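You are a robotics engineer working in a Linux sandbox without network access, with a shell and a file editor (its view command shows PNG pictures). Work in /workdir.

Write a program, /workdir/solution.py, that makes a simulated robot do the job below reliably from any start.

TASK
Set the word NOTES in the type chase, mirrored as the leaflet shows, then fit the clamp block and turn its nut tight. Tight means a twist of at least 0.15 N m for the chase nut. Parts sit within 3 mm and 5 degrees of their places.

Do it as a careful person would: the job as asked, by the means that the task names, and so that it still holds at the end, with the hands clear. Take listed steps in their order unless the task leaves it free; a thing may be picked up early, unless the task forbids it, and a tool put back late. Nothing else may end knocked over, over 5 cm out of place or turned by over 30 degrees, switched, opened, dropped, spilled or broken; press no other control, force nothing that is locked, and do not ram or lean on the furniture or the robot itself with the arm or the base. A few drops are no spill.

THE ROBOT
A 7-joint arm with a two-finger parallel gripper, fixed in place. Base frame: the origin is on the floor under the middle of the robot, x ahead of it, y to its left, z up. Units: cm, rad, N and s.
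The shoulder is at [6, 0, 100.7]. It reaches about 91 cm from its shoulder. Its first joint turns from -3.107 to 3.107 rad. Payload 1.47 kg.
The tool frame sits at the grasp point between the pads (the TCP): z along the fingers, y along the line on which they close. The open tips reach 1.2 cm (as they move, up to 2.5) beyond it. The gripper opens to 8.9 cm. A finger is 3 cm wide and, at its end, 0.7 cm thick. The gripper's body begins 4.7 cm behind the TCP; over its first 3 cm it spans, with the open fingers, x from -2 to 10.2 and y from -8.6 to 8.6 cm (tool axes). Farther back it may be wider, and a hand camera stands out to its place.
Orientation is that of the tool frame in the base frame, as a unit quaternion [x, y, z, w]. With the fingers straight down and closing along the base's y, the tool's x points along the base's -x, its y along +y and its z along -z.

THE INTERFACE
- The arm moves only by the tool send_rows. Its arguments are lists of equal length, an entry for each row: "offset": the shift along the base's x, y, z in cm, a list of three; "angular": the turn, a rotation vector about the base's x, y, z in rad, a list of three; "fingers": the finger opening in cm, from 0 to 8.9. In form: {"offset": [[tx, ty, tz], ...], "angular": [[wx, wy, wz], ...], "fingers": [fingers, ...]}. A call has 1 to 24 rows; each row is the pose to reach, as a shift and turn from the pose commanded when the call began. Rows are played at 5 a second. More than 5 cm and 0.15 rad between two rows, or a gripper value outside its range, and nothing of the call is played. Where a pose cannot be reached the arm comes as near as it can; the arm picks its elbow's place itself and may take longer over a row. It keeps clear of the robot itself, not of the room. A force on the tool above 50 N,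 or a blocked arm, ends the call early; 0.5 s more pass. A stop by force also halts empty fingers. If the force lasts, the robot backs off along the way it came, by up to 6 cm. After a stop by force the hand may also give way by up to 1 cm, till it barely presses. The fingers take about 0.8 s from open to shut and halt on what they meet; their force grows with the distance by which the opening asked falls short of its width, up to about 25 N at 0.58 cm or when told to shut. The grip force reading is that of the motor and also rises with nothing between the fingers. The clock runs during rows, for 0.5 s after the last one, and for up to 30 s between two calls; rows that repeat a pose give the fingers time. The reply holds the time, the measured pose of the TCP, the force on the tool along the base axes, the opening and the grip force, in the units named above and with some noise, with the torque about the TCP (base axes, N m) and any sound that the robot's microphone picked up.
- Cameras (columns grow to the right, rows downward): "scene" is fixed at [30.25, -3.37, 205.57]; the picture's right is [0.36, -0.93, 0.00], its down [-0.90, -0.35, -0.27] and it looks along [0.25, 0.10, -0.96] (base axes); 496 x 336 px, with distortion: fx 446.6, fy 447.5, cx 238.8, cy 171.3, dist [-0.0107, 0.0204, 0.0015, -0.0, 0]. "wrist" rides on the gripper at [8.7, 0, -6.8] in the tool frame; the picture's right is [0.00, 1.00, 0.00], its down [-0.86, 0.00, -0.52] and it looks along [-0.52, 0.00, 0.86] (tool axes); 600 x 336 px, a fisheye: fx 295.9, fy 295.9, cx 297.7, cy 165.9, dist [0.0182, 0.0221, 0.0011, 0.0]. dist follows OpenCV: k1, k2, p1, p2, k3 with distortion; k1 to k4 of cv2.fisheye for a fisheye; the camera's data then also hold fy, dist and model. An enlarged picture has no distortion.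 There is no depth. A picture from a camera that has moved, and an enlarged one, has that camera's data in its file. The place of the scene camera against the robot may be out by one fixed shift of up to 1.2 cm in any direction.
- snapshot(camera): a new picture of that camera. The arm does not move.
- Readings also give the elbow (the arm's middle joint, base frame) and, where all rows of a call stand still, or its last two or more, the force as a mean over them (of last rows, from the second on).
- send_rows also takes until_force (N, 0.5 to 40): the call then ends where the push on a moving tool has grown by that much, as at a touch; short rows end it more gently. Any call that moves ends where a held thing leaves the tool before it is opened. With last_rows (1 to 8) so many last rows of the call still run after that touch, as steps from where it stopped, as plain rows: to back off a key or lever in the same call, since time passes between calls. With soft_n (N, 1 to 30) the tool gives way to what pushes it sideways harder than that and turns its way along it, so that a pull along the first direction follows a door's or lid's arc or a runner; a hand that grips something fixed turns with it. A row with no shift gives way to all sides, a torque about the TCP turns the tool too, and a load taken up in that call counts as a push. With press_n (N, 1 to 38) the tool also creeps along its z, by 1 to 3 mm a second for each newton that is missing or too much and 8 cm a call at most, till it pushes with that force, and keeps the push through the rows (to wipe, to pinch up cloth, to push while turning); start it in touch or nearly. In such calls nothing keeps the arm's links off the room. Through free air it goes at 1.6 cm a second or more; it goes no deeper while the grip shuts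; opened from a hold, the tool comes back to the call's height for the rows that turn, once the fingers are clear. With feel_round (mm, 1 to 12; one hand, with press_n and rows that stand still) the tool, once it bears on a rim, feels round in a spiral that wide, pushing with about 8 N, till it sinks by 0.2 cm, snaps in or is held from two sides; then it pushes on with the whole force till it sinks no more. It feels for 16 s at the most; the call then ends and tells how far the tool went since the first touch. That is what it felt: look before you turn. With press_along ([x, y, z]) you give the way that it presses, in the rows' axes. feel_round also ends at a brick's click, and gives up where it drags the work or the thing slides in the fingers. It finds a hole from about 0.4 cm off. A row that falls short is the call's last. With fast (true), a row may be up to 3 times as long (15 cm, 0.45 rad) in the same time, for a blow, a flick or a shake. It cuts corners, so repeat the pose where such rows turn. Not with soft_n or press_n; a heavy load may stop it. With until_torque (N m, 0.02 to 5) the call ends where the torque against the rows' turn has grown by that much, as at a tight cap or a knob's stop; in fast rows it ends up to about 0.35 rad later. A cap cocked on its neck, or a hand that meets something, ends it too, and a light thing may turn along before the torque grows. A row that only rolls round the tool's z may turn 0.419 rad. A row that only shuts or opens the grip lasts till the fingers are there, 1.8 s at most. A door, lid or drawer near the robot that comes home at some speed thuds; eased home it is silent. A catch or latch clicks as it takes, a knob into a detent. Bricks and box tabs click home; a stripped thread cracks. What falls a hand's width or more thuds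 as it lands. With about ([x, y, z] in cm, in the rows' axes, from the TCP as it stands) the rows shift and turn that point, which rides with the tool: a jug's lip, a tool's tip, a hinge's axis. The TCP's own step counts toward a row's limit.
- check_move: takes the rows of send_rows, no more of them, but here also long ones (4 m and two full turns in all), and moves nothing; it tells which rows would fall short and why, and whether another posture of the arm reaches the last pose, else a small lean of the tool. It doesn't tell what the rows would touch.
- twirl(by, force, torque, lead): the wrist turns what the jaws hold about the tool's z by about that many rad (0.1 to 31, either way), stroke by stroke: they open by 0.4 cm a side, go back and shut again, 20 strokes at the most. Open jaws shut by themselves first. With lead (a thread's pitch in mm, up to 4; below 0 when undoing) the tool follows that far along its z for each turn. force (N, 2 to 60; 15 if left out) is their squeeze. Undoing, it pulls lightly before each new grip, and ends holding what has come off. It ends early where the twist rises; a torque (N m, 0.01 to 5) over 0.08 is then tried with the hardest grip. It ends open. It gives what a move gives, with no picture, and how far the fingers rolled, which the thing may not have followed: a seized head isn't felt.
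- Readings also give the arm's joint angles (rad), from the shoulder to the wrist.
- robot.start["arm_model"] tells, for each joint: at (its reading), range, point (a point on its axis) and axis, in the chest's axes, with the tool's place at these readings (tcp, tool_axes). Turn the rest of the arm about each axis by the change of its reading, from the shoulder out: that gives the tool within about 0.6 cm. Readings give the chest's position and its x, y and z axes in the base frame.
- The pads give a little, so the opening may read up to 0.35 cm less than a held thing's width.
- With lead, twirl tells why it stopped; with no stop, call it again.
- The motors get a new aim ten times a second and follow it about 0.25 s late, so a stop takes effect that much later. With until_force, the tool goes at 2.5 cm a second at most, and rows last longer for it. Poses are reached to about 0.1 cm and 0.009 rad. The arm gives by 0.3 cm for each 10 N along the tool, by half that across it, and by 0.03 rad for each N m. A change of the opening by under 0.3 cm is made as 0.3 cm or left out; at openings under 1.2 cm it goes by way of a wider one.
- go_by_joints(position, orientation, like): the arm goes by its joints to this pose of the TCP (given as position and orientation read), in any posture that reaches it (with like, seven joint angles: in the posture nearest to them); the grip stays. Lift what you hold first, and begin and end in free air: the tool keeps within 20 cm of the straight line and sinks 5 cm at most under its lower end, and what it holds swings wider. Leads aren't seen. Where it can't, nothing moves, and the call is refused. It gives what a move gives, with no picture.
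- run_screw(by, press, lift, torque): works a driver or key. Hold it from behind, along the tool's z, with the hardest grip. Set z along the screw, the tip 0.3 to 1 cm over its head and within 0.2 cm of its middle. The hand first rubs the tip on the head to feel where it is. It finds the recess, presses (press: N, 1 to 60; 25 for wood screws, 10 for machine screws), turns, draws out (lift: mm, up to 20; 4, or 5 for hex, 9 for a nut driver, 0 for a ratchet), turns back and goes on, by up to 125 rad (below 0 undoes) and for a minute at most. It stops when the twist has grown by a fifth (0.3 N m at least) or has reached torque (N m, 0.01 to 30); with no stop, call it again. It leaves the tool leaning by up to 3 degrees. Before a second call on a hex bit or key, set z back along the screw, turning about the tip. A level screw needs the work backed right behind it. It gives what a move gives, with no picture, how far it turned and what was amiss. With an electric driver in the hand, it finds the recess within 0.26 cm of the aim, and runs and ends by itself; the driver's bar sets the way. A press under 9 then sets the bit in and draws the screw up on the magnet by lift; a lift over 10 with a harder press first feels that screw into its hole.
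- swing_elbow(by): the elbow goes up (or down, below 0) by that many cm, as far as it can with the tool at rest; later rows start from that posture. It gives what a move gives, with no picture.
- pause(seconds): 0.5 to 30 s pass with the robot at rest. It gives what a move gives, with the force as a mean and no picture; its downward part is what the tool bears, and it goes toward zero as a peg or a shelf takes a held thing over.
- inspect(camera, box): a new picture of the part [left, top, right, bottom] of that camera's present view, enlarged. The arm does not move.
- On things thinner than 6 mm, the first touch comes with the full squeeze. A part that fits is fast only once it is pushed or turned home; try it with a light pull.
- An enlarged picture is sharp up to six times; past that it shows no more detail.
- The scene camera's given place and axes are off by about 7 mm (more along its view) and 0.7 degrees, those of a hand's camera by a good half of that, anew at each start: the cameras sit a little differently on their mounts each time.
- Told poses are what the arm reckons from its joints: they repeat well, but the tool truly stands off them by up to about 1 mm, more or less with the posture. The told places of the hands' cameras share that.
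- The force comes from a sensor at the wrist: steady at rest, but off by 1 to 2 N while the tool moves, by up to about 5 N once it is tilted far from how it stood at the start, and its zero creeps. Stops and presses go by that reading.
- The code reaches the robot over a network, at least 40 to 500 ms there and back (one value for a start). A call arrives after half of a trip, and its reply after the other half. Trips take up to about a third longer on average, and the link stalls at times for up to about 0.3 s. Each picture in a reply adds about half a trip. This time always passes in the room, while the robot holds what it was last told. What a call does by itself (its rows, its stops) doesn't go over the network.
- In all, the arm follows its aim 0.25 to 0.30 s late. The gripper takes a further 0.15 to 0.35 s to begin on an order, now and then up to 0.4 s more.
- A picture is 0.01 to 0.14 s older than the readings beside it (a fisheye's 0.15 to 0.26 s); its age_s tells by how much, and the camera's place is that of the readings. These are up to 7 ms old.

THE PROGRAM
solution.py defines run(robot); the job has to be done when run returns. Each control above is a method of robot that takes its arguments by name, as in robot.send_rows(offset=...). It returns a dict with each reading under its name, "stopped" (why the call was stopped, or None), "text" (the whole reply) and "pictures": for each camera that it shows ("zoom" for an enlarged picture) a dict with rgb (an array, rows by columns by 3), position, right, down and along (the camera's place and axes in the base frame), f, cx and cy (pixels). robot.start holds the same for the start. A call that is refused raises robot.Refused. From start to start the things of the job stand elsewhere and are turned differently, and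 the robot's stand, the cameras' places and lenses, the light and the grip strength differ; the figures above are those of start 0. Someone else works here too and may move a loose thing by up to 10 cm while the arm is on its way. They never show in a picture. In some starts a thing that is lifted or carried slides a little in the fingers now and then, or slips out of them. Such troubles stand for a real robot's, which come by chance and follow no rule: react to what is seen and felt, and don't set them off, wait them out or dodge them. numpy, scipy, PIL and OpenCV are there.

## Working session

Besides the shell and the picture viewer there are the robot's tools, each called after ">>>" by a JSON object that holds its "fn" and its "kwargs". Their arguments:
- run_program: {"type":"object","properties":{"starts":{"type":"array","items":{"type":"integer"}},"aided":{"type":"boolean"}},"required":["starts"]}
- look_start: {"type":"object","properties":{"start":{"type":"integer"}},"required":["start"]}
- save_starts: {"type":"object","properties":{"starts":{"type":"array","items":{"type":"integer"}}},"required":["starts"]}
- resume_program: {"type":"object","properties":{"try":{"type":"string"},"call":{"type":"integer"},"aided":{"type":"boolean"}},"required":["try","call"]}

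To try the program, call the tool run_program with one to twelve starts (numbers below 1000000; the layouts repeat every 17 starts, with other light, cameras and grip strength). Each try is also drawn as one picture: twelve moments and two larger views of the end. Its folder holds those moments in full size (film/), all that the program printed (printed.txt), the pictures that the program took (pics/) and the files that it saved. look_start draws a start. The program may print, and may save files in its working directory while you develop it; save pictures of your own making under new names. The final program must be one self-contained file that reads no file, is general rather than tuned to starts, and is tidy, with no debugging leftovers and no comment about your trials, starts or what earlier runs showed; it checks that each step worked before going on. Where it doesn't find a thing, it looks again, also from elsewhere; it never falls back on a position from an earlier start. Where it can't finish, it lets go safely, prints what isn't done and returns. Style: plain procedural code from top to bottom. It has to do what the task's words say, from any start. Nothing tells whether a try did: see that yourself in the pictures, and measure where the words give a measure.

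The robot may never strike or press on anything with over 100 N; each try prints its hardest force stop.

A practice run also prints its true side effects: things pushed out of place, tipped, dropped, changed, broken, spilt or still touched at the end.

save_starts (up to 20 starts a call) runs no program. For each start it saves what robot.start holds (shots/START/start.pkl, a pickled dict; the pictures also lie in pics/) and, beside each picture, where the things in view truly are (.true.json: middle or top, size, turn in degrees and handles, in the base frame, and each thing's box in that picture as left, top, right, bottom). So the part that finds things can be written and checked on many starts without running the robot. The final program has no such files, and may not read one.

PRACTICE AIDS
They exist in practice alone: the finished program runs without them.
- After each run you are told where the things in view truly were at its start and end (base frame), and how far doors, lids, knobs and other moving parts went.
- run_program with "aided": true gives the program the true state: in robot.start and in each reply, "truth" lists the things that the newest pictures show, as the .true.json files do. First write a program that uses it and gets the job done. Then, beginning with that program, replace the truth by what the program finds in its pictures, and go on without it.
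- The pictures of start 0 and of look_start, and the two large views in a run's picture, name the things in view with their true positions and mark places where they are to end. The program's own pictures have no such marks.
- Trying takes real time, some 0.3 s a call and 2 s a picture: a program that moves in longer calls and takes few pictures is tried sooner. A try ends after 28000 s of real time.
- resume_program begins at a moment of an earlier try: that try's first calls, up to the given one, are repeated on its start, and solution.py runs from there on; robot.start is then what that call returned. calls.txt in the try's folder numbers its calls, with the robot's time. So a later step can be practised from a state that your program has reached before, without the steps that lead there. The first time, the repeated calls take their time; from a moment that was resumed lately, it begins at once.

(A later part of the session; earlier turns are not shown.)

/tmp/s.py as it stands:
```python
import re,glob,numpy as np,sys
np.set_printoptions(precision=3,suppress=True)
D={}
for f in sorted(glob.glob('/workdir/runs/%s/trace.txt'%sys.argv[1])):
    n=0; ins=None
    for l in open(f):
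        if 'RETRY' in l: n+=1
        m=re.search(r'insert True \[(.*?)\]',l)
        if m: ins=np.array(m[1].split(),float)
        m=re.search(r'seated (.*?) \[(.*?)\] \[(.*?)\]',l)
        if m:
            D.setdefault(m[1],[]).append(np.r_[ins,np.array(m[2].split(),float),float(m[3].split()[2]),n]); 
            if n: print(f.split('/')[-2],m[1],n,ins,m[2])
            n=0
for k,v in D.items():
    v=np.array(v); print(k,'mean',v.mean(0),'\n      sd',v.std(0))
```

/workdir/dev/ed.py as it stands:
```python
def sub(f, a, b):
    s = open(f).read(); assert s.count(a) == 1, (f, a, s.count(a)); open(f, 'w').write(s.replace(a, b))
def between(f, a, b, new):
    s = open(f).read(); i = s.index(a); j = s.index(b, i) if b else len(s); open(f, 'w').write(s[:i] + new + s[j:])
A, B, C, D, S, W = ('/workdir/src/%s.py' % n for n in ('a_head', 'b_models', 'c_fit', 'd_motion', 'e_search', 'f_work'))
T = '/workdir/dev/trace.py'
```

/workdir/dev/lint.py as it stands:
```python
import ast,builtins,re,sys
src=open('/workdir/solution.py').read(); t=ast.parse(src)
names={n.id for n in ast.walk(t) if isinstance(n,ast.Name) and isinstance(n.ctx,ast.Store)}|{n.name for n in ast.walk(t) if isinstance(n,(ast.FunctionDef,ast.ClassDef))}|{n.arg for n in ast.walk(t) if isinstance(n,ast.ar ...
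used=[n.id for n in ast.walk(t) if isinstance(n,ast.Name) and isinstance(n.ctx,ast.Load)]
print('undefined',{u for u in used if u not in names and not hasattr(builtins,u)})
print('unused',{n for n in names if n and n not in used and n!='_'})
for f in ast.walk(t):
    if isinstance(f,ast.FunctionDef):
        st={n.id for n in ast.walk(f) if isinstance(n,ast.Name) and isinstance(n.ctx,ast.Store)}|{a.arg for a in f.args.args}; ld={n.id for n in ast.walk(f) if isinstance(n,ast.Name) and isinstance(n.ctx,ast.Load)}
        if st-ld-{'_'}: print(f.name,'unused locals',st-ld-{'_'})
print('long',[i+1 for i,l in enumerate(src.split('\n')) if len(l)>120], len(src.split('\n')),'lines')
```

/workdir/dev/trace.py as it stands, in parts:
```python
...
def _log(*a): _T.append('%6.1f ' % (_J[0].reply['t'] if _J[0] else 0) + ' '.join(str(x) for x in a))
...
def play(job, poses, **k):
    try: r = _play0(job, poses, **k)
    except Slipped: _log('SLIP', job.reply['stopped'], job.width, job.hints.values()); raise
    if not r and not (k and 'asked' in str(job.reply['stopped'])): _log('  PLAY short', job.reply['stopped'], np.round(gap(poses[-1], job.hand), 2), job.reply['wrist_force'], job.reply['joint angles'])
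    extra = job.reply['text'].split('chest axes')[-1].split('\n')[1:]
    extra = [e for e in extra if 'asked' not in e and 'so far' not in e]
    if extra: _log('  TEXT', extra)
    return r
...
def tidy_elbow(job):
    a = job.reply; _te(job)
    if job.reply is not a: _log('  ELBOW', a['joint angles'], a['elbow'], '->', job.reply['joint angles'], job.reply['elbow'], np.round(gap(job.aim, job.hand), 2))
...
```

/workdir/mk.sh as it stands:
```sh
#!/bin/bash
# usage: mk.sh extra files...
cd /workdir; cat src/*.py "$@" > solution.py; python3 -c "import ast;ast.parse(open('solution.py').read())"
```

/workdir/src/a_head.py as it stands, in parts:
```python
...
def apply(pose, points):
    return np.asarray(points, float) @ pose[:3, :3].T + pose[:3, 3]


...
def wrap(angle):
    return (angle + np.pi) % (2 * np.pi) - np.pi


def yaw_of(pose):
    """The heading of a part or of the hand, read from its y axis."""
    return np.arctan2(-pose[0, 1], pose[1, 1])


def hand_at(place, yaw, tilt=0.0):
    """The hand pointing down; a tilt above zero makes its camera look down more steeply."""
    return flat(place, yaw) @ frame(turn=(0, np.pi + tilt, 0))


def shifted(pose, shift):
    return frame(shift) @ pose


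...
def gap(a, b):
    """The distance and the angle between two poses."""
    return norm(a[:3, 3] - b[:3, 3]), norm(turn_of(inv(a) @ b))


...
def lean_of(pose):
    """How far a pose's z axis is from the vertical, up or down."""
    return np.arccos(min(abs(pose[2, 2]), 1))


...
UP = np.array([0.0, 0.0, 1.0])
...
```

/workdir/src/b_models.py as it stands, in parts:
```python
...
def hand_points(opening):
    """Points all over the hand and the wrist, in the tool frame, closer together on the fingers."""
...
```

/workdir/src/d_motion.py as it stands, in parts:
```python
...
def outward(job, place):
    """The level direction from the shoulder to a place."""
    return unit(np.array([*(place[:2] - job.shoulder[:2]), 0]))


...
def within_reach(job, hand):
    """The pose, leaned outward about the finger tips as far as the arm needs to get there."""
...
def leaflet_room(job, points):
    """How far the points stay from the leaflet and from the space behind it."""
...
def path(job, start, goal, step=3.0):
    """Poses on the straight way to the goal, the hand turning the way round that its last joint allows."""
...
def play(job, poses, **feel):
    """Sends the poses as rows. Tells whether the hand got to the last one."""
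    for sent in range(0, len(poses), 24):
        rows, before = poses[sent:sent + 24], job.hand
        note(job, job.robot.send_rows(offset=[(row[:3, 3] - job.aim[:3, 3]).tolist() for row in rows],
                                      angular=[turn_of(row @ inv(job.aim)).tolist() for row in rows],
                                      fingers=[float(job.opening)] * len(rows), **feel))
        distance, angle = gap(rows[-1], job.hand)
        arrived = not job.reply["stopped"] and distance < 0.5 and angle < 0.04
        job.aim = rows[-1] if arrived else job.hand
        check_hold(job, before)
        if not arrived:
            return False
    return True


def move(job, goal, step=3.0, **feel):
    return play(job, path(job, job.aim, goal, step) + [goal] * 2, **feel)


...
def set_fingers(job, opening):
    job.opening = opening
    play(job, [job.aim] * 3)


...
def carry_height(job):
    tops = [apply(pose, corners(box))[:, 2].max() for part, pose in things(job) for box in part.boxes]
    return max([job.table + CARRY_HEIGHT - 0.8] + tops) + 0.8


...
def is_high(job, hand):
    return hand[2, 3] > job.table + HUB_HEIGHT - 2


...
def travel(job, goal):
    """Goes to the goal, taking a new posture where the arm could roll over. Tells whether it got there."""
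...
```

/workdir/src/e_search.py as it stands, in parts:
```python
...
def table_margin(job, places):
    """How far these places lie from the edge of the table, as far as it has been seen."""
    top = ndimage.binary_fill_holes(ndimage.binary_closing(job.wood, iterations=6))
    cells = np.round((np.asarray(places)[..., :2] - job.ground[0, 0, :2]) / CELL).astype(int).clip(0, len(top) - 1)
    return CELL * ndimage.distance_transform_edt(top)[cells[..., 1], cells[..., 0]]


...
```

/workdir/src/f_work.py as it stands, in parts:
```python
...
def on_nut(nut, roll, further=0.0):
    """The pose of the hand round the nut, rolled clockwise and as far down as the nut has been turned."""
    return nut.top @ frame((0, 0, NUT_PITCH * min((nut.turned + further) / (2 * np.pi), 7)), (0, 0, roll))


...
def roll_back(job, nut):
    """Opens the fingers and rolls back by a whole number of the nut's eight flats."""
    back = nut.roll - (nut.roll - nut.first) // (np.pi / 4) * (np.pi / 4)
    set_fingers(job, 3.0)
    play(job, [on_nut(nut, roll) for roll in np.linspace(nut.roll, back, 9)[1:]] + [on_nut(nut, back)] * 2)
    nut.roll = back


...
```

```bash
cd /workdir && sed -n 816,1142p solution.py
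```

```text
# ---------------------------------------------------------------- finding things

def top_view(picture, middle, span, cell):
    """The picture laid out on a level square: its points, their log colours, and which are seen."""
    line = np.arange(-span, span, cell)
    ground = middle + np.dstack([*np.meshgrid(line, line), np.zeros((len(line),) * 2)])
    colour = cv2.remap(picture.rgb, project(picture, ground).astype(np.float32), None, cv2.INTER_LINEAR)
    seen = in_sight(picture, ground.reshape(-1, 3)).reshape(ground.shape[:2])
    return ground, np.log(colour.astype(np.float32) + 4), seen


def table_height(pictures):
    """The height at which two pictures taken from different places show the same pattern."""
    def likeness(height):
        middle = np.array([*pictures[0].eye[:2, 3], height])
        _, colours, seen = zip(*(top_view(picture, middle, 30, 0.5) for picture in pictures))
        both = cv2.erode(np.uint8(seen[0] & seen[1]), np.ones((9, 9))) > 0
        a, b = (np.tanh(30 * (cv2.GaussianBlur(c, (0, 0), 1) - cv2.GaussianBlur(c, (0, 0), 3)))[both, 1]
                for c in colours)
        return (a * b).sum() / (both.sum() + 500)
    rough = max(pictures[0].eye[2, 3] - np.arange(25, 65, 0.7), key=likeness)
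    return max(rough + np.arange(-0.6, 0.7, 0.15), key=likeness)


def patches(mask, smallest, largest):
    """The connected patches of a map's mask whose area in square cm lies in this range, largest first."""
    _, labels, stats, _ = cv2.connectedComponentsWithStats(np.uint8(ndimage.binary_opening(mask, np.ones((3, 3)))))
    areas = stats[:, cv2.CC_STAT_AREA] * CELL ** 2
    return [labels == k for k in np.argsort(-areas) if k > 0 and smallest < areas[k] < largest]


def table_top(wood):
    """The cells of a map that lie within the outline of the wood and have plenty of it round them."""
    top = np.zeros(wood.shape, np.uint8)
    for patch in patches(wood, 100, np.inf):
        cv2.fillConvexPoly(top, cv2.convexHull(cv2.findNonZero(np.uint8(patch))), 1)
    return (top > 0) & (ndimage.uniform_filter(wood * 1.0, round(11 / CELL)) > 0.3)


def table_map(job, picture):
    """A top view sorted by warmth of colour: brass is warmer than the wood, steel and paper are colder."""
    ground, colour, seen = top_view(picture, np.array([*job.middle, job.table + 0.3]), 70, CELL)
    seen &= norm(ground[..., :2] - picture.eye[:2, 3], axis=2) < 1.3 * (picture.eye[2, 3] - job.table)
    seen = ndimage.binary_erosion(seen, iterations=4)
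    warmth = cv2.blur(colour[..., 0] - colour[..., 2], (3, 3))
    level = np.percentile(warmth[seen], 80)
    wood = seen & (abs(warmth - level) < 0.3)
    local = cv2.medianBlur(np.uint8(np.clip(np.where(wood, warmth, level) * 150, 0, 255)), 31) / 150
    cold = seen & (warmth < local - 0.4)
    light = colour[..., 1] > np.median(colour[..., 1][wood]) - 0.2
    return SimpleNamespace(ground=ground, seen=seen, wood=wood, excess=(warmth - local) * seen, cold=cold,
                           paper=cold & light, on_table=table_top(wood))


def add_to_map(job, view):
    """Adds a view to the map of the table, and reads the leaflet's lower front edge off that map."""
    job.ground = view.ground
    job.paper = job.paper | view.paper
    job.wood = job.wood | ndimage.binary_erosion(view.wood, iterations=2)
    best = 0
    for patch in patches(job.paper & ~job.wood, 40, np.inf):
        outline = cv2.convexHull(np.float32(view.ground[patch][:, :2]))
        outline = cv2.approxPolyDP(outline, 0.6, True)[:, 0]
        for a, b in zip(outline, np.roll(outline, -1, axis=0)):
            middle, length = (a + b) / 2, norm(b - a)
            inward = np.array([a[1] - b[1], b[0] - a[0]]) / (length + 1e-9)
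            merit = length * (inward @ outward(job, middle)[:2]) ** 3
            column, row = np.round((middle - 2 * inward - view.ground[0, 0, :2]) / CELL).astype(int) % len(patch)
            if length > 20 and merit > best and job.wood[row, column]:
                best = merit
                job.leaflet = flat((*middle, job.table), np.arctan2(inward[1], inward[0]))
                job.leaflet_half = max(length / 2, LEAFLET_WIDTH - length / 2)


def uncovered(view, picture, known):
    """The cells of a map that none of these things covers."""
    bare = in_sight(picture, view.ground.reshape(-1, 3), known + picture.held)
    return ndimage.binary_erosion(bare.reshape(view.seen.shape), iterations=3)


def brass_spots(job, view, picture):
    """The places of small things warmer in colour than the wood and not yet recognised, strongest first."""
    known = [(part, pose) for part, pose in things(job) if part in BRASS and (part in job.sure or part in job.seated)]
    strength = ndimage.uniform_filter(view.excess.clip(0, 0.7) * uncovered(view, picture, known), round(2.2 / CELL))
    strength = ndimage.gaussian_filter(strength, 0.4 / CELL)
    peaks = (strength == ndimage.maximum_filter(strength, round(3.2 / CELL))) & (strength > 0.1) & view.on_table
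    peaks &= norm(view.ground[..., :2] - picture.eye[:2, 3], axis=2) < 0.9 * (picture.eye[2, 3] - job.table)
    return list(view.ground[peaks][np.argsort(-strength[peaks])])


def steel_spots(view, mask, smallest, largest):
    """The places of the patches of this size that lie on the table and wholly in view."""
    rim = ~ndimage.binary_erosion(view.seen)
    return [view.ground[patch].mean(0) for patch in patches(mask, smallest, largest)
            if view.on_table[patch].mean() > 0.5 and not rim[patch].any()]


def turned(part, pose, pivot, count):
    return [(part, leaned(pose, pivot, yaw * UP)) for yaw in np.arange(count) * 2 * np.pi / count]


def loose(job, parts):
    return [part for part in parts if part not in job.seated and part is not job.held]


def note_place(job, part, pose, share):
    """Keeps where a part has been seen, and forgets whatever was believed to stand there."""
    for other, was in list(job.places.items()):
        if other in RESTS and norm(apply(was, other.middle) - apply(pose, part.middle)) < 1:
            del job.places[other]
            job.sure.pop(other, None)
    job.places[part], job.sure[part] = pose, share


def lose(job, part):
    """Gives up a part's place; the loose parts round it have to be recognised anew."""
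    if part in job.places:
        job.hints[part] = [apply(job.places[part], part.middle)]
    if part is not CHASE:
        job.places.pop(part, None)
    for doubted in (part, *RESTS):
        job.sure.pop(doubted, None)


def recognise(job, place, parts):
    """Enlarges the view of a place and notes which of these parts stands upright there, if any."""
    reach = max(part.radius for part in parts)
    picture = take_picture(job, place + corners((-reach - 3, reach + 3, -reach - 3, reach + 3, 0, 2)))
    pose = frame((*place[:2], job.table + (0.25 if reach < 2 else 0)))
    guesses = [guess for part in parts
               for guess in turned(part, pose, place, 1 if part is NUT else 40 if reach < 2 else 90)]
    span, step = (2.4, 0.2) if CHASE in parts else (1.6, 0.13) if BLOCK in parts else (1.1, 0.12)
    share, part, pose = best_fit(guesses, picture, span, step, picture.held)
    needed = 0.55 if part is CHASE else np.interp(norm(picture.eye[:3, 3] - place), (30, 45), (0.75, 0.6))
    if share > max(needed, job.sure.get(part, 0)):
        note_place(job, part, pose, share)


def lookout(job, heading, radius, height=15):
    """A pose of the hand over the table, with its camera looking down from this height over the shoulder."""
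    hand = hand_at((0, 0, 0), heading + np.pi, 0.66)
    camera = job.shoulder + (radius * np.cos(heading), radius * np.sin(heading), height)
    return shifted(hand, camera - (hand @ MOUNT)[:3, 3])


def next_lookout(job):
    azimuth, radius = LOOKOUTS[job.lookouts % len(LOOKOUTS)]
    job.lookouts += 1
    return lookout(job, bearing(job, job.middle) + azimuth, radius)


def lookout_over(job, place):
    for radius in np.arange(max(norm(place[:2] - job.shoulder[:2]) - 3, 34), 30, -3):
        hand = lookout(job, bearing(job, place), radius, job.table + 28 - job.shoulder[2])
        if possible(job, hand, 8.9, margin=1):
            break
    return hand


def survey(job, hand):
    """Looks over the table from this pose and notes what it recognises. Gives the other spots of brass and steel."""
    if not job.held:
        job.opening = 8.9
    travel(job, hand)
    picture = take_picture(job)
    view = table_map(job, picture)
    add_to_map(job, view)
    for place in steel_spots(view, view.cold, 50, 260):
        if CHASE not in job.sure:
            recognise(job, place, [CHASE])
    chase = [(part, pose) for part, pose in things(job) if part is CHASE]
    steel = steel_spots(view, view.cold & uncovered(view, picture, chase), 2.5, 40)
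    for place in steel:
        if loose(job, [BLOCK]) and BLOCK not in job.sure:
            recognise(job, place, [BLOCK])
    tried = []
    for _ in range(2):
        for place in brass_spots(job, view, picture):
            if loose(job, BRASS) and all(norm(place - other) > 0.7 for other in tried):
                recognise(job, place, loose(job, BRASS))
                tried.append(place)
    return brass_spots(job, view, picture), steel, picture


def any_way_up(job, part, place, ways, pictures):
    """The best pose that the pictures give for a part near this place, from these ways for it to lie."""
    others = [(other, pose) for other, pose in things(job, part) if other is not TRAY]
    on_chase = (abs(apply(inv(job.places[CHASE]), place)[:2]) < (11, 5)).all()
    levels = (0.4, 2.6, 4.4) if on_chase else (0.25,)
    span, step, count = (3.2, 0.2, 64) if part is BLOCK else (2.4, 0.15, 32)
    guesses = [guess for level in levels for way in ways
               for guess in turned(part, shifted(way, (*place[:2], job.table + level)), place, count)]

    def free(pose):
        middle = apply(pose, part.middle)
        return (lowest(part, pose) > job.table - 0.7
                and all(norm(apply(was, other.middle) - middle) > 1.1 for other, was in others if other in RESTS))

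    for picture in pictures:
        explain(picture, others)
    results = [(-np.inf, 0.0, guesses[0][1])]
    for picture, other_picture in zip(pictures, pictures[1:] + pictures[:1]):
        for pose in [pose for _, pose in slide(guesses, picture, span, step, picture.held) if free(pose)][:4]:
            pose = climb(part, pose, picture)
            ray = sight_line(picture, part, pose)
            axes = np.array([ray, 0.07 * unit(np.cross(ray, sight_line(other_picture, part, pose)))])
            pose = slide([(part, pose)], other_picture, 3.0, 0.08, axes=axes)[0][1]
            results.append(judge(part, climb(part, pose, other_picture, (0.06, 0.06), 0), pictures, others))
    flips = [] if part is BLOCK else [(np.pi, 0, 0)] if part is NUT else Rotation.create_group("O").as_rotvec()
    twists = [angle / part.radius * axis for angle in (-0.6, -0.3, 0.3, 0.6) for axis in np.eye(3)]
    for turns in (twists, flips, twists, flips):
        _, share, pose = max(results, key=first)
        for turn in turns if share < 0.8 or turns is flips else ():
            results.append(judge(part, pose @ leaned(np.eye(4), part.middle, turn), pictures, others))
    return max((result for result in results if free(result[2])), key=first, default=results[0])[1:]


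def examine(job, part, place):
    """Looks at a place from three sides for a part that may have fallen over or lean on something."""
    reach = part.radius + 3.5
    points = np.array([*place[:2], job.table]) + corners((-reach, reach, -reach, reach, 0, 4))
    job.opening = 8.9
    pictures = side_views(job, points, bearing(job, place) + np.pi + np.array([2.1, 0, -2.1, -1.2, 1.2]), 3)
    if len(pictures) < 2:
        return
    aslant = [lying(part, np.radians(turn)) @ flat((0, 0, 0), yaw) for turn in ((45, 0, 0), (90, 45, 0), (135, 0, 0))
              for yaw in np.arange(1 if part is NUT else 4) * np.pi / 2]
    share, pose = any_way_up(job, part, place, [rest for _, rest in RESTS[part]], pictures)
    if share < 0.75:
        share, pose = max((share, pose), any_way_up(job, part, place, aslant, pictures), key=first)
    if share > 0.68:
        level = nearest_rest(part, pose)[1]
        note_place(job, part, level if gap(level, pose)[1] < 0.1 else pose, share)


def search(job, part):
    """Finds a part: first round the places where it was last, then from one lookout after another."""
    kind = 1 if part is BLOCK else 0
    last_seen = [apply(job.places[part], part.middle)] if part in job.places else []
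    for hint in job.hints.pop(part, last_seen):
        if part not in job.sure:
            spots = survey(job, lookout_over(job, hint))[kind]
            for place in [spot for spot in spots if norm(spot[:2] - hint[:2]) < 15][:3] + [hint]:
                if part not in job.sure and part is not CHASE:
                    examine(job, part, place)
    spots = []
    for _ in LOOKOUTS:
        if part not in job.sure:
            found = survey(job, next_lookout(job))[kind]
            spots += [spot for spot in found[:2] if all(norm(spot - other) > 3 for other in spots)]
    for place in spots:
        if part not in job.sure and part is not CHASE and table_margin(job, place) > 1:
            examine(job, part, place)
    if part not in job.sure:
        raise Stuck("the " + part.name + " is nowhere to be seen")


def table_margin(job, places):
    """How far these places lie from the edge of the table, as far as it has been seen."""
    top = ndimage.binary_fill_holes(ndimage.binary_closing(job.wood, iterations=6))
    cells = np.round((np.asarray(places)[..., :2] - job.ground[0, 0, :2]) / CELL).astype(int).clip(0, len(top) - 1)
    return CELL * ndimage.distance_transform_edt(top)[cells[..., 1], cells[..., 0]]


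def measure_chase(job):
    """Fixes the chase's pose from two close views. As it stands level, they also show the camera's pitch."""
    for _ in range(4):
        search(job, CHASE)
        chase, others = job.places[CHASE], [(part, pose) for part, pose in things(job, CHASE) if part is not TRAY]
        yaws = yaw_of(chase) + np.array([0.8, -0.8, 2.4, -2.4, 0, 3.1])
        pictures = side_views(job, around(CHASE, chase, 1.0), yaws, 2)
        guesses = [(CHASE, chase @ flat((0, 0, z), yaw)) for z in (-0.5, 0, 0.5) for yaw in (-0.02, 0, 0.02)]
        fits = [best_fit(guesses, picture, 0.8, 0.08, others + picture.held, 2) for picture in pictures]
        seen = [(picture, pose) for picture, (share, _, pose) in zip(pictures, fits) if share > 0.6]
        if seen:
            break
        lose(job, CHASE)
    else:
        raise Stuck("the chase cannot be made out")
    tilts, shown = [], []
    for picture, pose in seen:
        tilted = fit(CHASE, pose, picture, (0.3, 0.3, 0.3, 0.03, 0.03, 0.03), others + picture.held)[1]
        tilts.append(turn_of(inv(pose) @ tilted)[1])
        shown.append(pose[:3, 1] @ picture.hand[:3, 1])
    pitch = np.dot(tilts, shown) / (np.dot(shown, shown) + 0.05)
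    job.correction = inv(MOUNT) @ leaned(MOUNT @ job.correction, (0, 0, TIP - 0.5), (0, -pitch, 0))
    poses = []
    for picture, pose in seen:
        before, picture.eye = picture.eye, picture.told @ job.correction
        pose = picture.eye @ inv(before) @ pose
        poses.append(fit(CHASE, flat(pose[:3, 3], yaw_of(pose)), picture, (0.3, 0.3, 0.3, 0, 0, 0.02),
                         others + picture.held, (0.2, 0.12, 0.08, 0.05, 0.035, 0.035))[1])
    job.places[CHASE] = mean_pose(poses)
    job.table = job.places[CHASE][2, 3]
    if TRAY in job.places:
        job.places[TRAY][2, 3] = job.table


def find_tray(job, pictures):
    """The types stand in the tray, all turned the same way; its rim is looked for round them."""
    poses = [job.places[part] for part in TYPES.values() if part in job.places]
    up = sum(job.places[TYPES[letter]][:3, 1] for letter in "TE")
    yaw = np.median([wrap(2 * (yaw_of(pose) - np.arctan2(-up[0], up[1]))) / 2 for pose in poses])
    guess = flat((*np.mean([pose[:2, 3] for pose in poses], 0), job.table), np.arctan2(-up[0], up[1]) + yaw)
    picture = max(pictures, key=lambda picture: in_sight(picture, apply(guess, TRAY.points)).sum())
    share, _, pose = best_fit([(TRAY, guess @ flat((0, 0, 0), turn)) for turn in (-0.02, 0, 0.02)], picture, 2.5, 0.2)
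    job.places[TRAY] = at_level(picture, TRAY, pose, job.table) if share > 0.6 else guess


def look_around(job):
    """Takes the hand over the table, finds the table's height and then everything on it."""
    rise(job, job.shoulder[2] + 12 - job.aim[2, 3])
    heading = bearing(job, job.middle)
    travel(job, lookout(job, heading, 50))
    calibrated = calibrate(job)
    pictures = [take_picture(job)]
    move(job, lookout(job, heading, 36))
    if not calibrated:
        calibrate(job)
    job.table = table_height(pictures + [take_picture(job)]) - 0.4
    pictures = [survey(job, next_lookout(job))[2] for _ in range(3)]
    for part in (CHASE, *SEATS):
        search(job, part)
    find_tray(job, pictures)
    measure_chase(job)
```

```bash
cd /workdir && awk '$2>470 && $2<562' runs/036_start113/calls.txt | tr '\n' ';' | sed 's/ s / /g; s/send_rows/r/g'; echo; ls runs/036_start113/pics | grep png | tail -52 | head -16 | tr '\n' ' '; cat runs/036_start113/pics/331_zoom.json | head -c 900; python3 - <<'E'
import cv2,glob,numpy as np,os
fs=sorted(glob.glob('/workdir/runs/036_start113/pics/*.png'))[-47:-27]
ims=[]
for f in fs:
    im=cv2.imread(f); s=min(380/im.shape[1],260/im.shape[0]); im=cv2.resize(im,None,fx=s,fy=s); c=np.zeros((260,380,3),np.uint8); c[:im.shape[0],:im.shape[1]]=im
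    cv2.putText(c,os.path.basename(f),(4,16),0,.55,(0,255,255),2); ims.append(c)
cv2.imwrite('/workdir/dev/sheet113.png',np.vstack([np.hstack(ims[i:i+4]) for i in range(0,20,4)]))
E
```

```text
264 470.9 r;265 471.0 inspect;266 474.5 r;267 474.6 inspect;268 478.5 r;269 480.2 r;270 480.3 inspect;271 482.2 r;272 484.7 r;273 486.5 r;274 488.2 r;275 488.3 inspect;276 491.6 r;277 491.7 inspect;278 495.0 r;279 499.5 r;280 500.7 r;281 506.0 r;282 507.3 r;283 509.3 r;284 510.9 r;285 512.5 r;286 512.6 inspect;287 515.0 r;288 517.5 go_by_joints;289 520.4 r;290 520.5 snapshot;291 522.0 inspect;292 522.8 inspect;293 528.2 r;294 530.3 go_by_joints;295 533.5 r;296 535.0 r;297 535.1 inspect;298 537.4 r;299 540.6 r;300 542.5 r;301 544.1 r;302 544.2 inspect;303 548.3 r;304 550.5 go_by_joints;305 552.2 r;306 553.8 r;307 555.8 go_by_joints;308 556.8 r;309 556.9 snapshot;310 558.5 inspect;311 561.3 r;
286_wrist.png 287_zoom.png 288_zoom.png 293_zoom.png 298_zoom.png 301_zoom.png 308_zoom.png 310_zoom.png 314_zoom.png 319_zoom.png 321_zoom.png 331_zoom.png 335_wrist.png 336_zoom.png 337_zoom.png 343_zoom.png {"position": [46.75, 46.27, 88.55], "right": [0.7071, 0.7071, -0.0034], "down": [0.6063, -0.6038, 0.5177], "along": [0.3639, -0.3682, -0.8556], "f": 649.4, "cx": 312.9, "cy": 175.4, "age_s": 0.192}
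```

View /workdir/dev/sheet113.png

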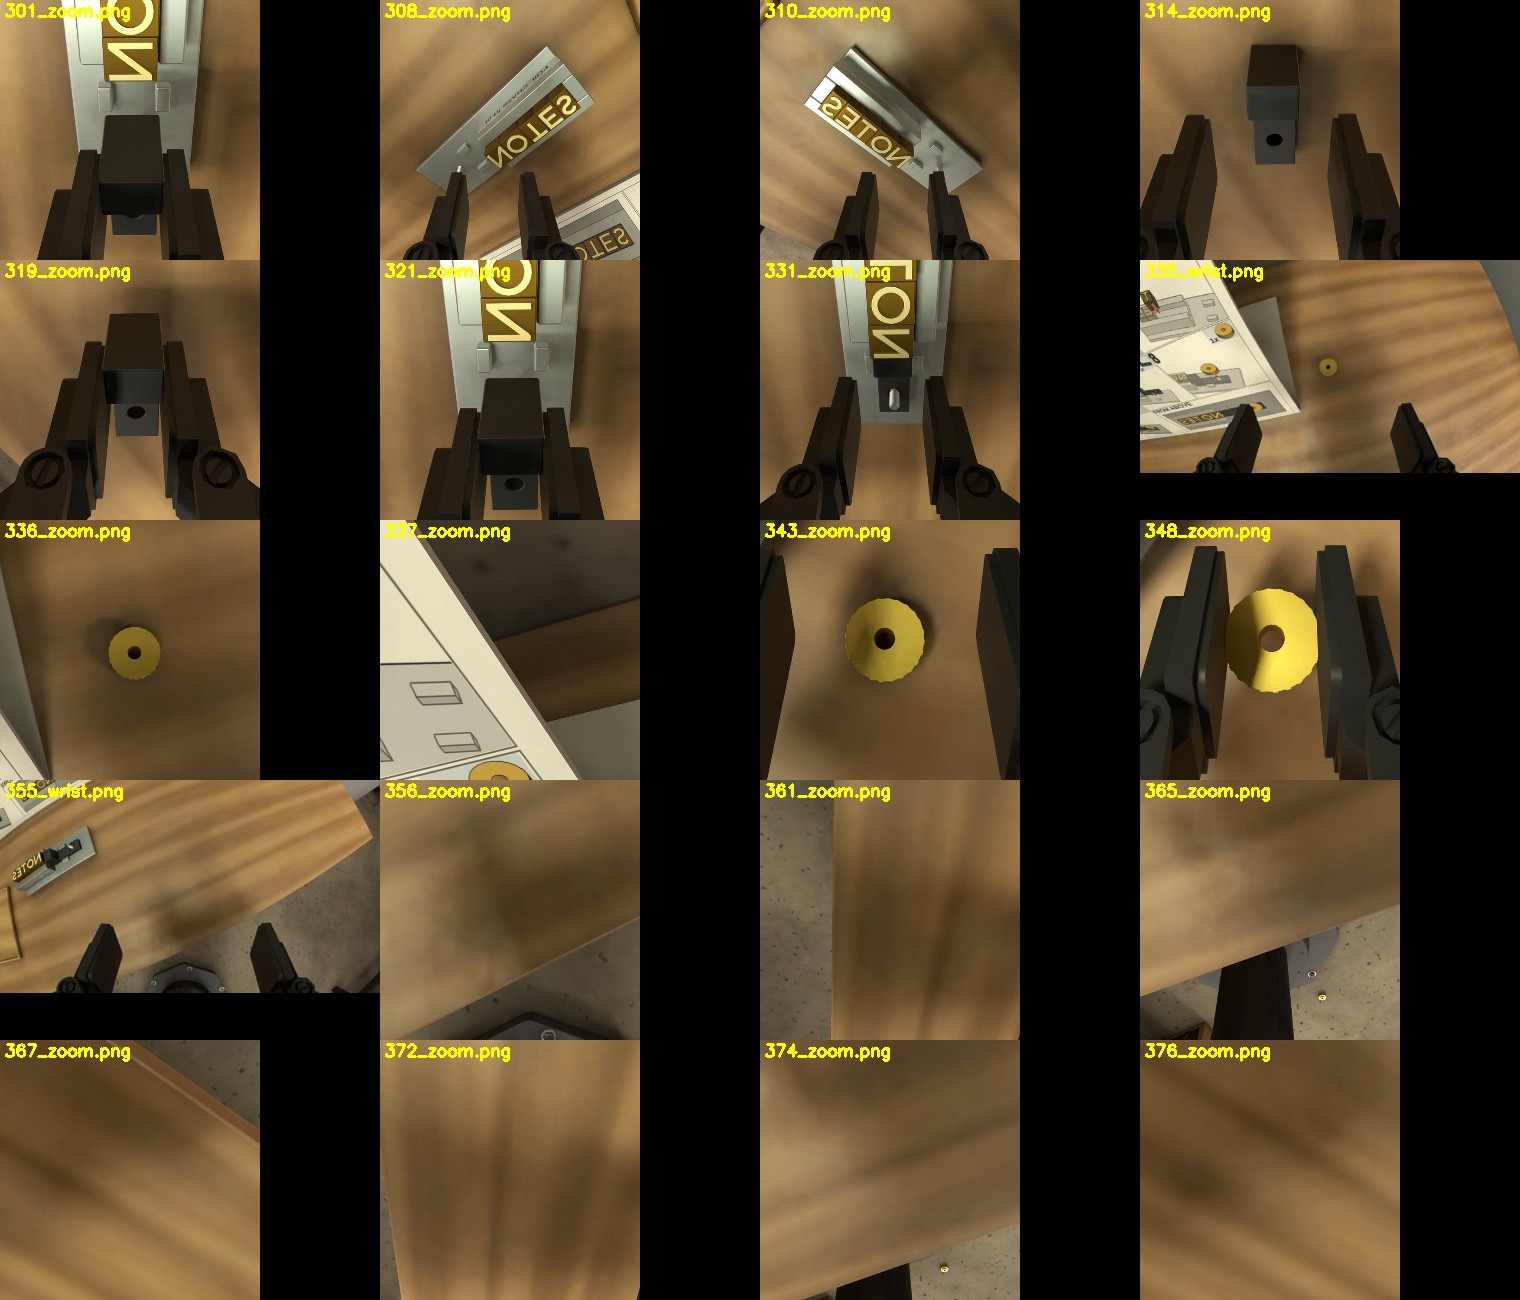

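```bash
cd /workdir && for d in runs/03[12]_*; do awk -v n=$(basename $d) 'BEGIN{h=0;c=0} /pick .* True/{h=1;p=$0} /PUT DOWN|insert True|SLIP|DROP/{h=0} h&&/joints|JOINTS/{c++; print n, p, "->", $0} ' $d/trace.txt | tr -s ' ' | cut -c1-170; done | head -60
cat > solution.py <<'E'
def run(robot):
    for k in ("t","position","orientation","joint angles","elbow","grip_width","stopped","moment","text"):
        print(k, robot.start.get(k))
E
```

```text
031_start45 352.5 pick nut True 2.44 -> 358.3 joints [0.243, 0.213, 0.068, 1.92, -0.017, 1.011, -1.569]
031_start47 348.8 pick clamp block True 1.91 -> 355.6 joints [-0.052, 0.209, -0.038, 1.923, 0.01, 1.007, 1.468]
031_start48 286.8 pick clamp block True 1.87 -> 292.1 joints [0.154, 0.215, -0.049, 1.913, 0.012, 1.018, -1.473]
031_start51 446.8 pick type O True 1.87 -> 455.2 joints [0.248, 0.209, 0.019, 1.922, -0.002, 1.009, -1.527]
031_start51 778.0 pick clamp block True 1.61 -> 783.1 joints [-0.422, 0.211, -0.005, 1.918, 0.002, 1.014, -1.541]
032_start10 241.3 pick type S True 1.87 -> 247.0 joints [-0.394, 0.208, -0.012, 1.925, 0.003, 1.007, -1.552]
032_start13 216.7 pick type S True 1.25 -> 222.9 joints [-0.4, 0.211, -0.063, 1.916, 0.019, 1.016, 1.515]
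032_start13 256.0 pick type S True 1.25 -> 260.3 joints [-0.468, 0.209, 0.005, 1.918, -0.002, 1.011, -1.609]
032_start13 936.3 pick clamp block True 1.88 -> 944.7 joints [-0.106, 0.211, 0.023, 1.916, -0.003, 1.016, -1.648]
032_start13 1169.2 pick nut True 2.32 -> 1178.2 joints [-0.456, 0.211, -0.08, 1.918, 0.017, 1.012, 1.51]
032_start13 1207.4 pick nut True 2.32 -> 1211.8 joints [-0.494, 0.209, -0.002, 1.92, -0.002, 1.011, -1.613]
032_start14 417.8 pick type O True 1.92 -> 425.6 joints [-0.356, 0.211, 0.005, 1.916, -0.002, 1.018, -1.627]
032_start14 634.0 pick clamp block True 1.88 -> 639.4 joints [0.108, 0.208, 0.002, 1.923, 0.0, 1.009, -1.466]
032_start15 716.6 pick type N True 1.68 -> 724.2 joints [-0.002, 0.211, 0.014, 1.915, -0.005, 1.018, -1.616]
032_start15 778.4 pick type N True 1.89 -> 784.4 joints [-0.089, 0.209, -0.049, 1.922, 0.012, 1.011, 1.426]
032_start16 514.4 pick type T True 1.56 -> 518.5 joints [0.703, 0.211, 0.026, 1.918, -0.005, 1.014, -1.611]
032_start16 669.5 pick type O True 1.87 -> 675.8 joints [-0.414, 0.208, -0.063, 1.925, 0.017, 1.007, -1.635]
032_start2 284.4 pick type S True 1.24 -> 290.5 joints [-0.75, 0.211, -0.031, 1.916, 0.003, 1.014, -1.611]
032_start2 403.9 pick type S True 1.87 -> 409.9 joints [-0.75, 0.213, -0.037, 1.918, 0.009, 1.014, -1.538]
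032_start2 598.3 pick type S True 1.24 -> 603.9 joints [-0.831, 0.211, -0.012, 1.92, 0.002, 1.011, -1.621]
032_start2 871.4 pick type E True 1.87 -> 877.2 joints [0.969, 0.211, 0.072, 1.92, -0.021, 1.012, -1.52]
032_start2 1123.3 pick type O True 1.87 -> 1132.6 joints [0.965, 0.209, 0.072, 1.923, -0.014, 1.009, -1.529]
032_start7 383.4 pick type T True 1.57 -> 389.7 joints [0.89, 0.211, -0.026, 1.916, 0.007, 1.016, -1.536]
032_start7 509.9 pick type T True 1.87 -> 518.1 joints [0.829, 0.209, 0.031, 1.922, -0.007, 1.009, -1.531]
032_start7 685.3 pick type O True 1.84 -> 692.1 joints [-0.504, 0.208, -0.026, 1.923, 0.005, 1.005, -1.618]
032_start7 952.4 pick clamp block True 1.6 -> 958.2 joints [-0.552, 0.208, -0.049, 1.922, 0.009, 1.007, -1.627]
032_start7 1199.7 pick nut True 2.32 -> 1205.0 joints [-0.557, 0.211, -0.019, 1.916, 0.005, 1.014, 1.529]
032_start7 1243.3 pick nut True 2.32 -> 1248.3 joints [-0.541, 0.215, -0.009, 1.915, 0.005, 1.016, -1.548]
032_start7 1286.9 pick nut True 2.32 -> 1291.9 joints [-0.531, 0.211, -0.065, 1.918, 0.012, 1.012, 1.525]
032_start7 1329.5 pick nut True 2.32 -> 1334.5 joints [-0.553, 0.211, 0.0, 1.918, 0.003, 1.014, -1.546]
032_start7 1588.4 pick nut True 2.32 -> 1597.4 joints [-0.625, 0.209, -0.059, 1.922, 0.016, 1.009, 1.513]
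032_start7 1635.6 pick nut True 2.32 -> 1640.6 joints [-0.613, 0.209, 0.002, 1.922, 0.002, 1.011, -1.545]
032_start7 1718.6 pick nut True 2.36 -> 1731.6 joints [-0.241, -0.209, -0.618, 2.669, -1.011, -0.009, 0.798]
032_start7 1718.6 pick nut True 2.36 -> 1741.0 joints [-0.524, 0.208, -0.065, 1.923, 0.017, 1.005, -2.084]
032_start7 2059.2 pick nut True 2.32 -> 2064.7 joints [-0.546, 0.209, -0.024, 1.92, 0.002, 1.014, -1.614]
032_start9 653.0 pick nut True 2.3 -> 657.0 joints [-0.351, 0.209, -0.021, 1.925, 0.009, 1.005, -1.621]
```

>>> {"fn": "resume_program", "kwargs": {"try": "036_start113", "call": 301}}

```text
start 113: the program ran to its end; ended at 544 s after 0 calls; force stops 0; side effects: chase nut is still touched; picture: runs/037_start113/film.png
truly, at the start (base frame, cm): letter s type middle [35.9, 55.1, 75.7], turned -53.0 degrees; letter e type middle [23.1, 61.1, 75.7], turned -53.0 degrees; letter t type middle [29.9, 63.1, 75.7], turned -53.0 degrees; letter o type middle [29.1, 53.1, 75.7], turned -53.0 degrees; letter n type middle [32.1, 49.1, 75.7], turned -53.0 degrees; clamp block middle [58.4, 21.8, 75.5], turned -146.0 degrees; chase nut middle [79.4, 38.8, 74.7], turned -118.0 degrees; type chase middle [51.5, 41.6, 75.8], turned -45.0 degrees
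truly, at the end (base frame, cm): letter s type middle [46.6, 46.4, 77.6], turned -45.0 degrees; letter e type middle [47.6, 45.5, 77.6], turned -45.0 degrees; letter t type middle [48.6, 44.5, 77.6], turned -45.0 degrees; letter o type middle [49.8, 43.2, 77.6], turned -45.0 degrees; letter n type middle [51.0, 42.0, 77.6], turned -45.0 degrees; clamp block middle [53.8, 39.2, 76.5], turned -45.0 degrees; chase nut middle [79.4, 38.8, 77.3], turned -118.0 degrees; leaflet middle [64.8, 61.5, 87.3], turned -48.0 degrees; type chase middle [51.5, 41.6, 75.8], turned -45.0 degrees
t 544.1
position [79.14, 38.16, 79.36]
orientation [0.719, 0.525, 0.368, -0.27]
joint angles [0.162, 1.351, 0.496, 0.77, 0.585, 0.635, -1.511]
elbow [34.79, 7.2, 102.6]
grip_width 2.44
stopped None
moment [0.22, -0.14, -0.05]
text t: 544.1
position: [79.14, 38.16, 79.36]
orientation: [0.719, 0.525, 0.368, -0.27]
wrist_force: [-0.9, -0.8, -1.7]
mean force: [-0.77, -0.58, -1.69]
moment: [0.22, -0.14, -0.05]
grip_width: 2.44
grasp_force: 28.0
joint angles: [0.162, 1.351, 0.496, 0.77, 0.585, 0.635, -1.511]
elbow: [34.79, 7.2, 102.6]
joints allow a turn about the tool's z of: [4.712, -1.745]
chest position: [0.02, -0.01, 100.7]
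chest axes: [[1.0, 0.0, 0.0], [0.0, 1.0, 0.0], [0.0, 0.0, 1.0]]
```

>>> {"fn": "resume_program", "kwargs": {"try": "036_start112", "call": 292}}

```text
start 112: the program ran to its end; ended at 594 s after 0 calls; force stops 0; side effects: chase nut is still touched; picture: runs/038_start112/film.png
truly, at the start (base frame, cm): letter s type middle [65.0, 27.3, 75.7], turned -78.0 degrees; letter e type middle [56.0, 38.2, 75.7], turned -78.0 degrees; letter t type middle [62.9, 37.1, 75.7], turned -78.0 degrees; letter o type middle [58.0, 28.4, 75.7], turned -78.0 degrees; letter n type middle [59.0, 23.5, 75.7], turned -78.0 degrees; clamp block middle [57.0, -9.3, 75.5], turned 67.0 degrees; chase nut middle [69.2, -12.3, 74.7], turned 168.0 degrees; letter m type middle [57.0, 33.3, 75.7], turned -78.0 degrees; type tray middle [60.7, 31.5, 74.5], turned -78.0 degrees; letter h type middle [64.0, 32.2, 75.7], turned -78.0 degrees; type chase middle [65.8, 3.0, 75.8], turned -90.0 degrees
truly, at the end (base frame, cm): letter s type middle [65.8, 9.8, 77.6], turned -91.0 degrees; letter e type middle [65.8, 8.5, 77.6], turned -90.0 degrees; letter t type middle [65.8, 7.0, 77.6], turned -90.0 degrees; letter o type middle [65.8, 5.3, 77.6], turned -90.0 degrees; letter n type middle [65.7, 3.6, 77.6], turned -90.0 degrees; clamp block middle [65.7, -0.4, 76.5], turned -90.0 degrees; chase nut middle [65.7, -2.0, 76.5], turned 163.0 degrees; type chase middle [65.7, 3.0, 75.8], turned -91.0 degrees; leaflet middle [85.2, -4.0, 87.3], turned -88.0 degrees; type tray middle [60.7, 31.5, 74.5], turned -78.0 degrees; letter h type middle [64.0, 32.2, 75.7], turned -78.0 degrees; letter m type middle [57.0, 33.3, 75.7], turned -78.0 degrees
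t 593.8
position [65.59, -1.93, 78.5]
orientation [0.998, 0.056, -0.004, -0.002]
joint angles [-0.175, 0.654, 0.168, 1.67, -0.134, 0.836, -0.061]
elbow [27.8, -2.89, 120.79]
grip_width 2.33
stopped stopped in row 12: the torque grew by the amount asked; the commanded pose is now the measured one
moment [-0.13, 0.08, -0.12]
text t: 593.8
position: [65.59, -1.93, 78.5]
orientation: [0.998, 0.056, -0.004, -0.002]
wrist_force: [0.2, 0.6, -0.3]
moment: [-0.13, 0.08, -0.12]
grip_width: 2.33
grasp_force: 28.0
joint angles: [-0.175, 0.654, 0.168, 1.67, -0.134, 0.836, -0.061]
elbow: [27.8, -2.89, 120.79]
joints allow a turn about the tool's z of: [3.665, -3.491]
chest position: [0.0, 0.0, 100.7]
chest axes: [[1.0, 0.0, 0.0], [0.0, 1.0, 0.0], [0.0, 0.0, 1.0]]
stopped in row 12: the torque grew by the amount asked; the commanded pose is now the measured one
```

```bash
cd /workdir && cp -r src dev/src_before_039 && python3 - <<'E'
exec(open('/workdir/dev/ed.py').read())
between(W, "def roll_back(job, nut):", "    reached = wrap(", '''def roll_back(job, nut):
    """Opens the fingers and rolls back by a whole number of the nut's eight flats."""
    nut.roll -= (nut.roll - nut.first) // (np.pi / 4) * (np.pi / 4)
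    set_fingers(job, 3.0)
    move(job, on_nut(nut, nut.roll))


def roll_on(job, nut, roll, **feel):
    """Turns the nut on until the hand has this roll. Tells whether it got there."""
    arrived = play(job, path(job, job.aim, on_nut(nut, roll, roll - nut.roll)), **feel)
''')
between(D, "def glide(job, goal):", "    tidy_elbow(job)\n    if wrist_flipped", '''def wide_swing(start, goal):
    """Whether the straight way between these poses would swing a leaning hand so far that the wrist could flip."""
    return max(lean_of(start), lean_of(goal)) > 0.7 and gap(start, goal)[1] > 0.5


def way_over(job, goal):
    """Poses that lead over everything on the table and round the leaflet to a place above the goal."""
    points = hand_points(max(job.opening, job.width))
    if job.held:
        points = np.vstack([points, apply(job.in_hand, job.held.points[::10])])
    height, ends, radii = carry_height(job), (job.aim, goal), (np.inf, 74, 66, 58, 50, 42)
    if job.held and wide_swing(*ends):
        ends, radii = [hand_at(hand[:3, 3], yaw_of(hand)) for hand in ends], radii[2:]

    def raised(hand, radius=np.inf):
        lift = max(0, height - apply(hand, points)[:, 2].min())
        beyond = max(0, norm(hand[:2, 3] - job.shoulder[:2]) - radius)
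        return within_reach(job, shifted(hand, lift * UP - beyond * outward(job, hand[:3, 3])))

    def way_within(radius):
        stops = [job.aim, raised(job.aim), *(raised(hand, radius) for hand in ends), raised(goal)]
        legs = [path(job, a, b) for a, b in zip(stops, stops[1:]) if sum(gap(a, b)) > 0.02]
        return [pose for leg in legs for pose in leg] + stops[-1:] * 2

    return max(map(way_within, radii),
               key=lambda way: min(-0.3, *(leaflet_room(job, apply(pose, points)) for pose in way)))


def glide(job, goal):
    """Goes to the goal in the posture that the arm has. Tells whether it got there."""
    if not play(job, way_over(job, goal)):
        return False
''')
between(D, "def travel(job, goal):", "        if new_posture:", '''def travel(job, goal):
    """Goes to the goal. Tells whether it got there.

    The empty hand goes up to take a new posture wherever the arm could roll over. A part is kept
    low over the table, unless the arm cannot get to the goal that way.
    """
    _, arm_lean, arm_roll = job.reply["joint angles"][:3]
    could_roll_over = wide_swing(job.aim, goal) or arm_lean < 0.1 or abs(arm_roll) > 0.9
    for new_posture in (is_high(job, goal) or (could_roll_over and not job.held), True):
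''')
s=open(T).read()
s+='''
_gl = glide
def glide(job, goal):
    h = job.held; w = h and wide_swing(job.aim, goal); a = job.reply['joint angles']; r = _gl(job, goal)
    if h and (w or not r or a[1] < .1 or abs(a[2]) > .9): _log('CARRY', h.name, 'wide' if w else '', r, np.round(a, 1), '->', np.round(job.reply['joint angles'], 1))
    return r
_wo = way_over
def way_over(job, goal):
    r = _wo(job, goal)
    if job.held:
        m = table_margin(job, np.array([p[:3, 3] for p in r])).min(); z = max(p[2, 3] for p in r) - job.table
        if m < 4 or z > 13: _log('EXPOSED', job.held.name, 'margin %.1f height %.1f' % (m, z))
    return r
'''
open(T,'w').write(s)
E
./mk.sh && python3 dev/lint.py; cat dev/drop.py; ./mk.sh dev/trace.py
```

```text
undefined set()
unused {'tangent', 'run'}
long [] 1668 lines

# ---- dev: let parts fall on purpose while they are carried to the chase
_rng = np.random.default_rng(); _done = set(); _armed = [False]
_hos = hover_over_seat
def hover_over_seat(job, lead):
    _armed[0] = job.held not in _done and _rng.random() < 0.55; _done.add(job.held)
    try: return _hos(job, lead)
    finally: _armed[0] = False
_play1 = play
def play(job, poses, **k):
    if _armed[0] and len(poses) > 4 and job.held:
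        _armed[0] = False; n = int(_rng.integers(2, len(poses) + 1)); _play1(job, poses[:n])
        part, job.held = job.held, None; w = job.width
        job.opening = w + 0.8; _play1(job, [job.aim] * 3); job.opening = 0; _play1(job, [job.aim] * 4)
        _log('DROP', part.name, 'of', n, len(poses), apply(job.hand @ job.in_hand, part.middle), 'in chase', apply(inv(job.places[CHASE]) @ job.hand @ job.in_hand, part.middle), 'in tray', apply(inv(job.places[TRAY]) @ job.hand @ job.in_hand, part.middle)[:2])
        job.held = part; job.reply['stopped'] = 'the held thing left the tool'; check_hold(job, job.hand)
    return _play1(job, poses, **k)
```

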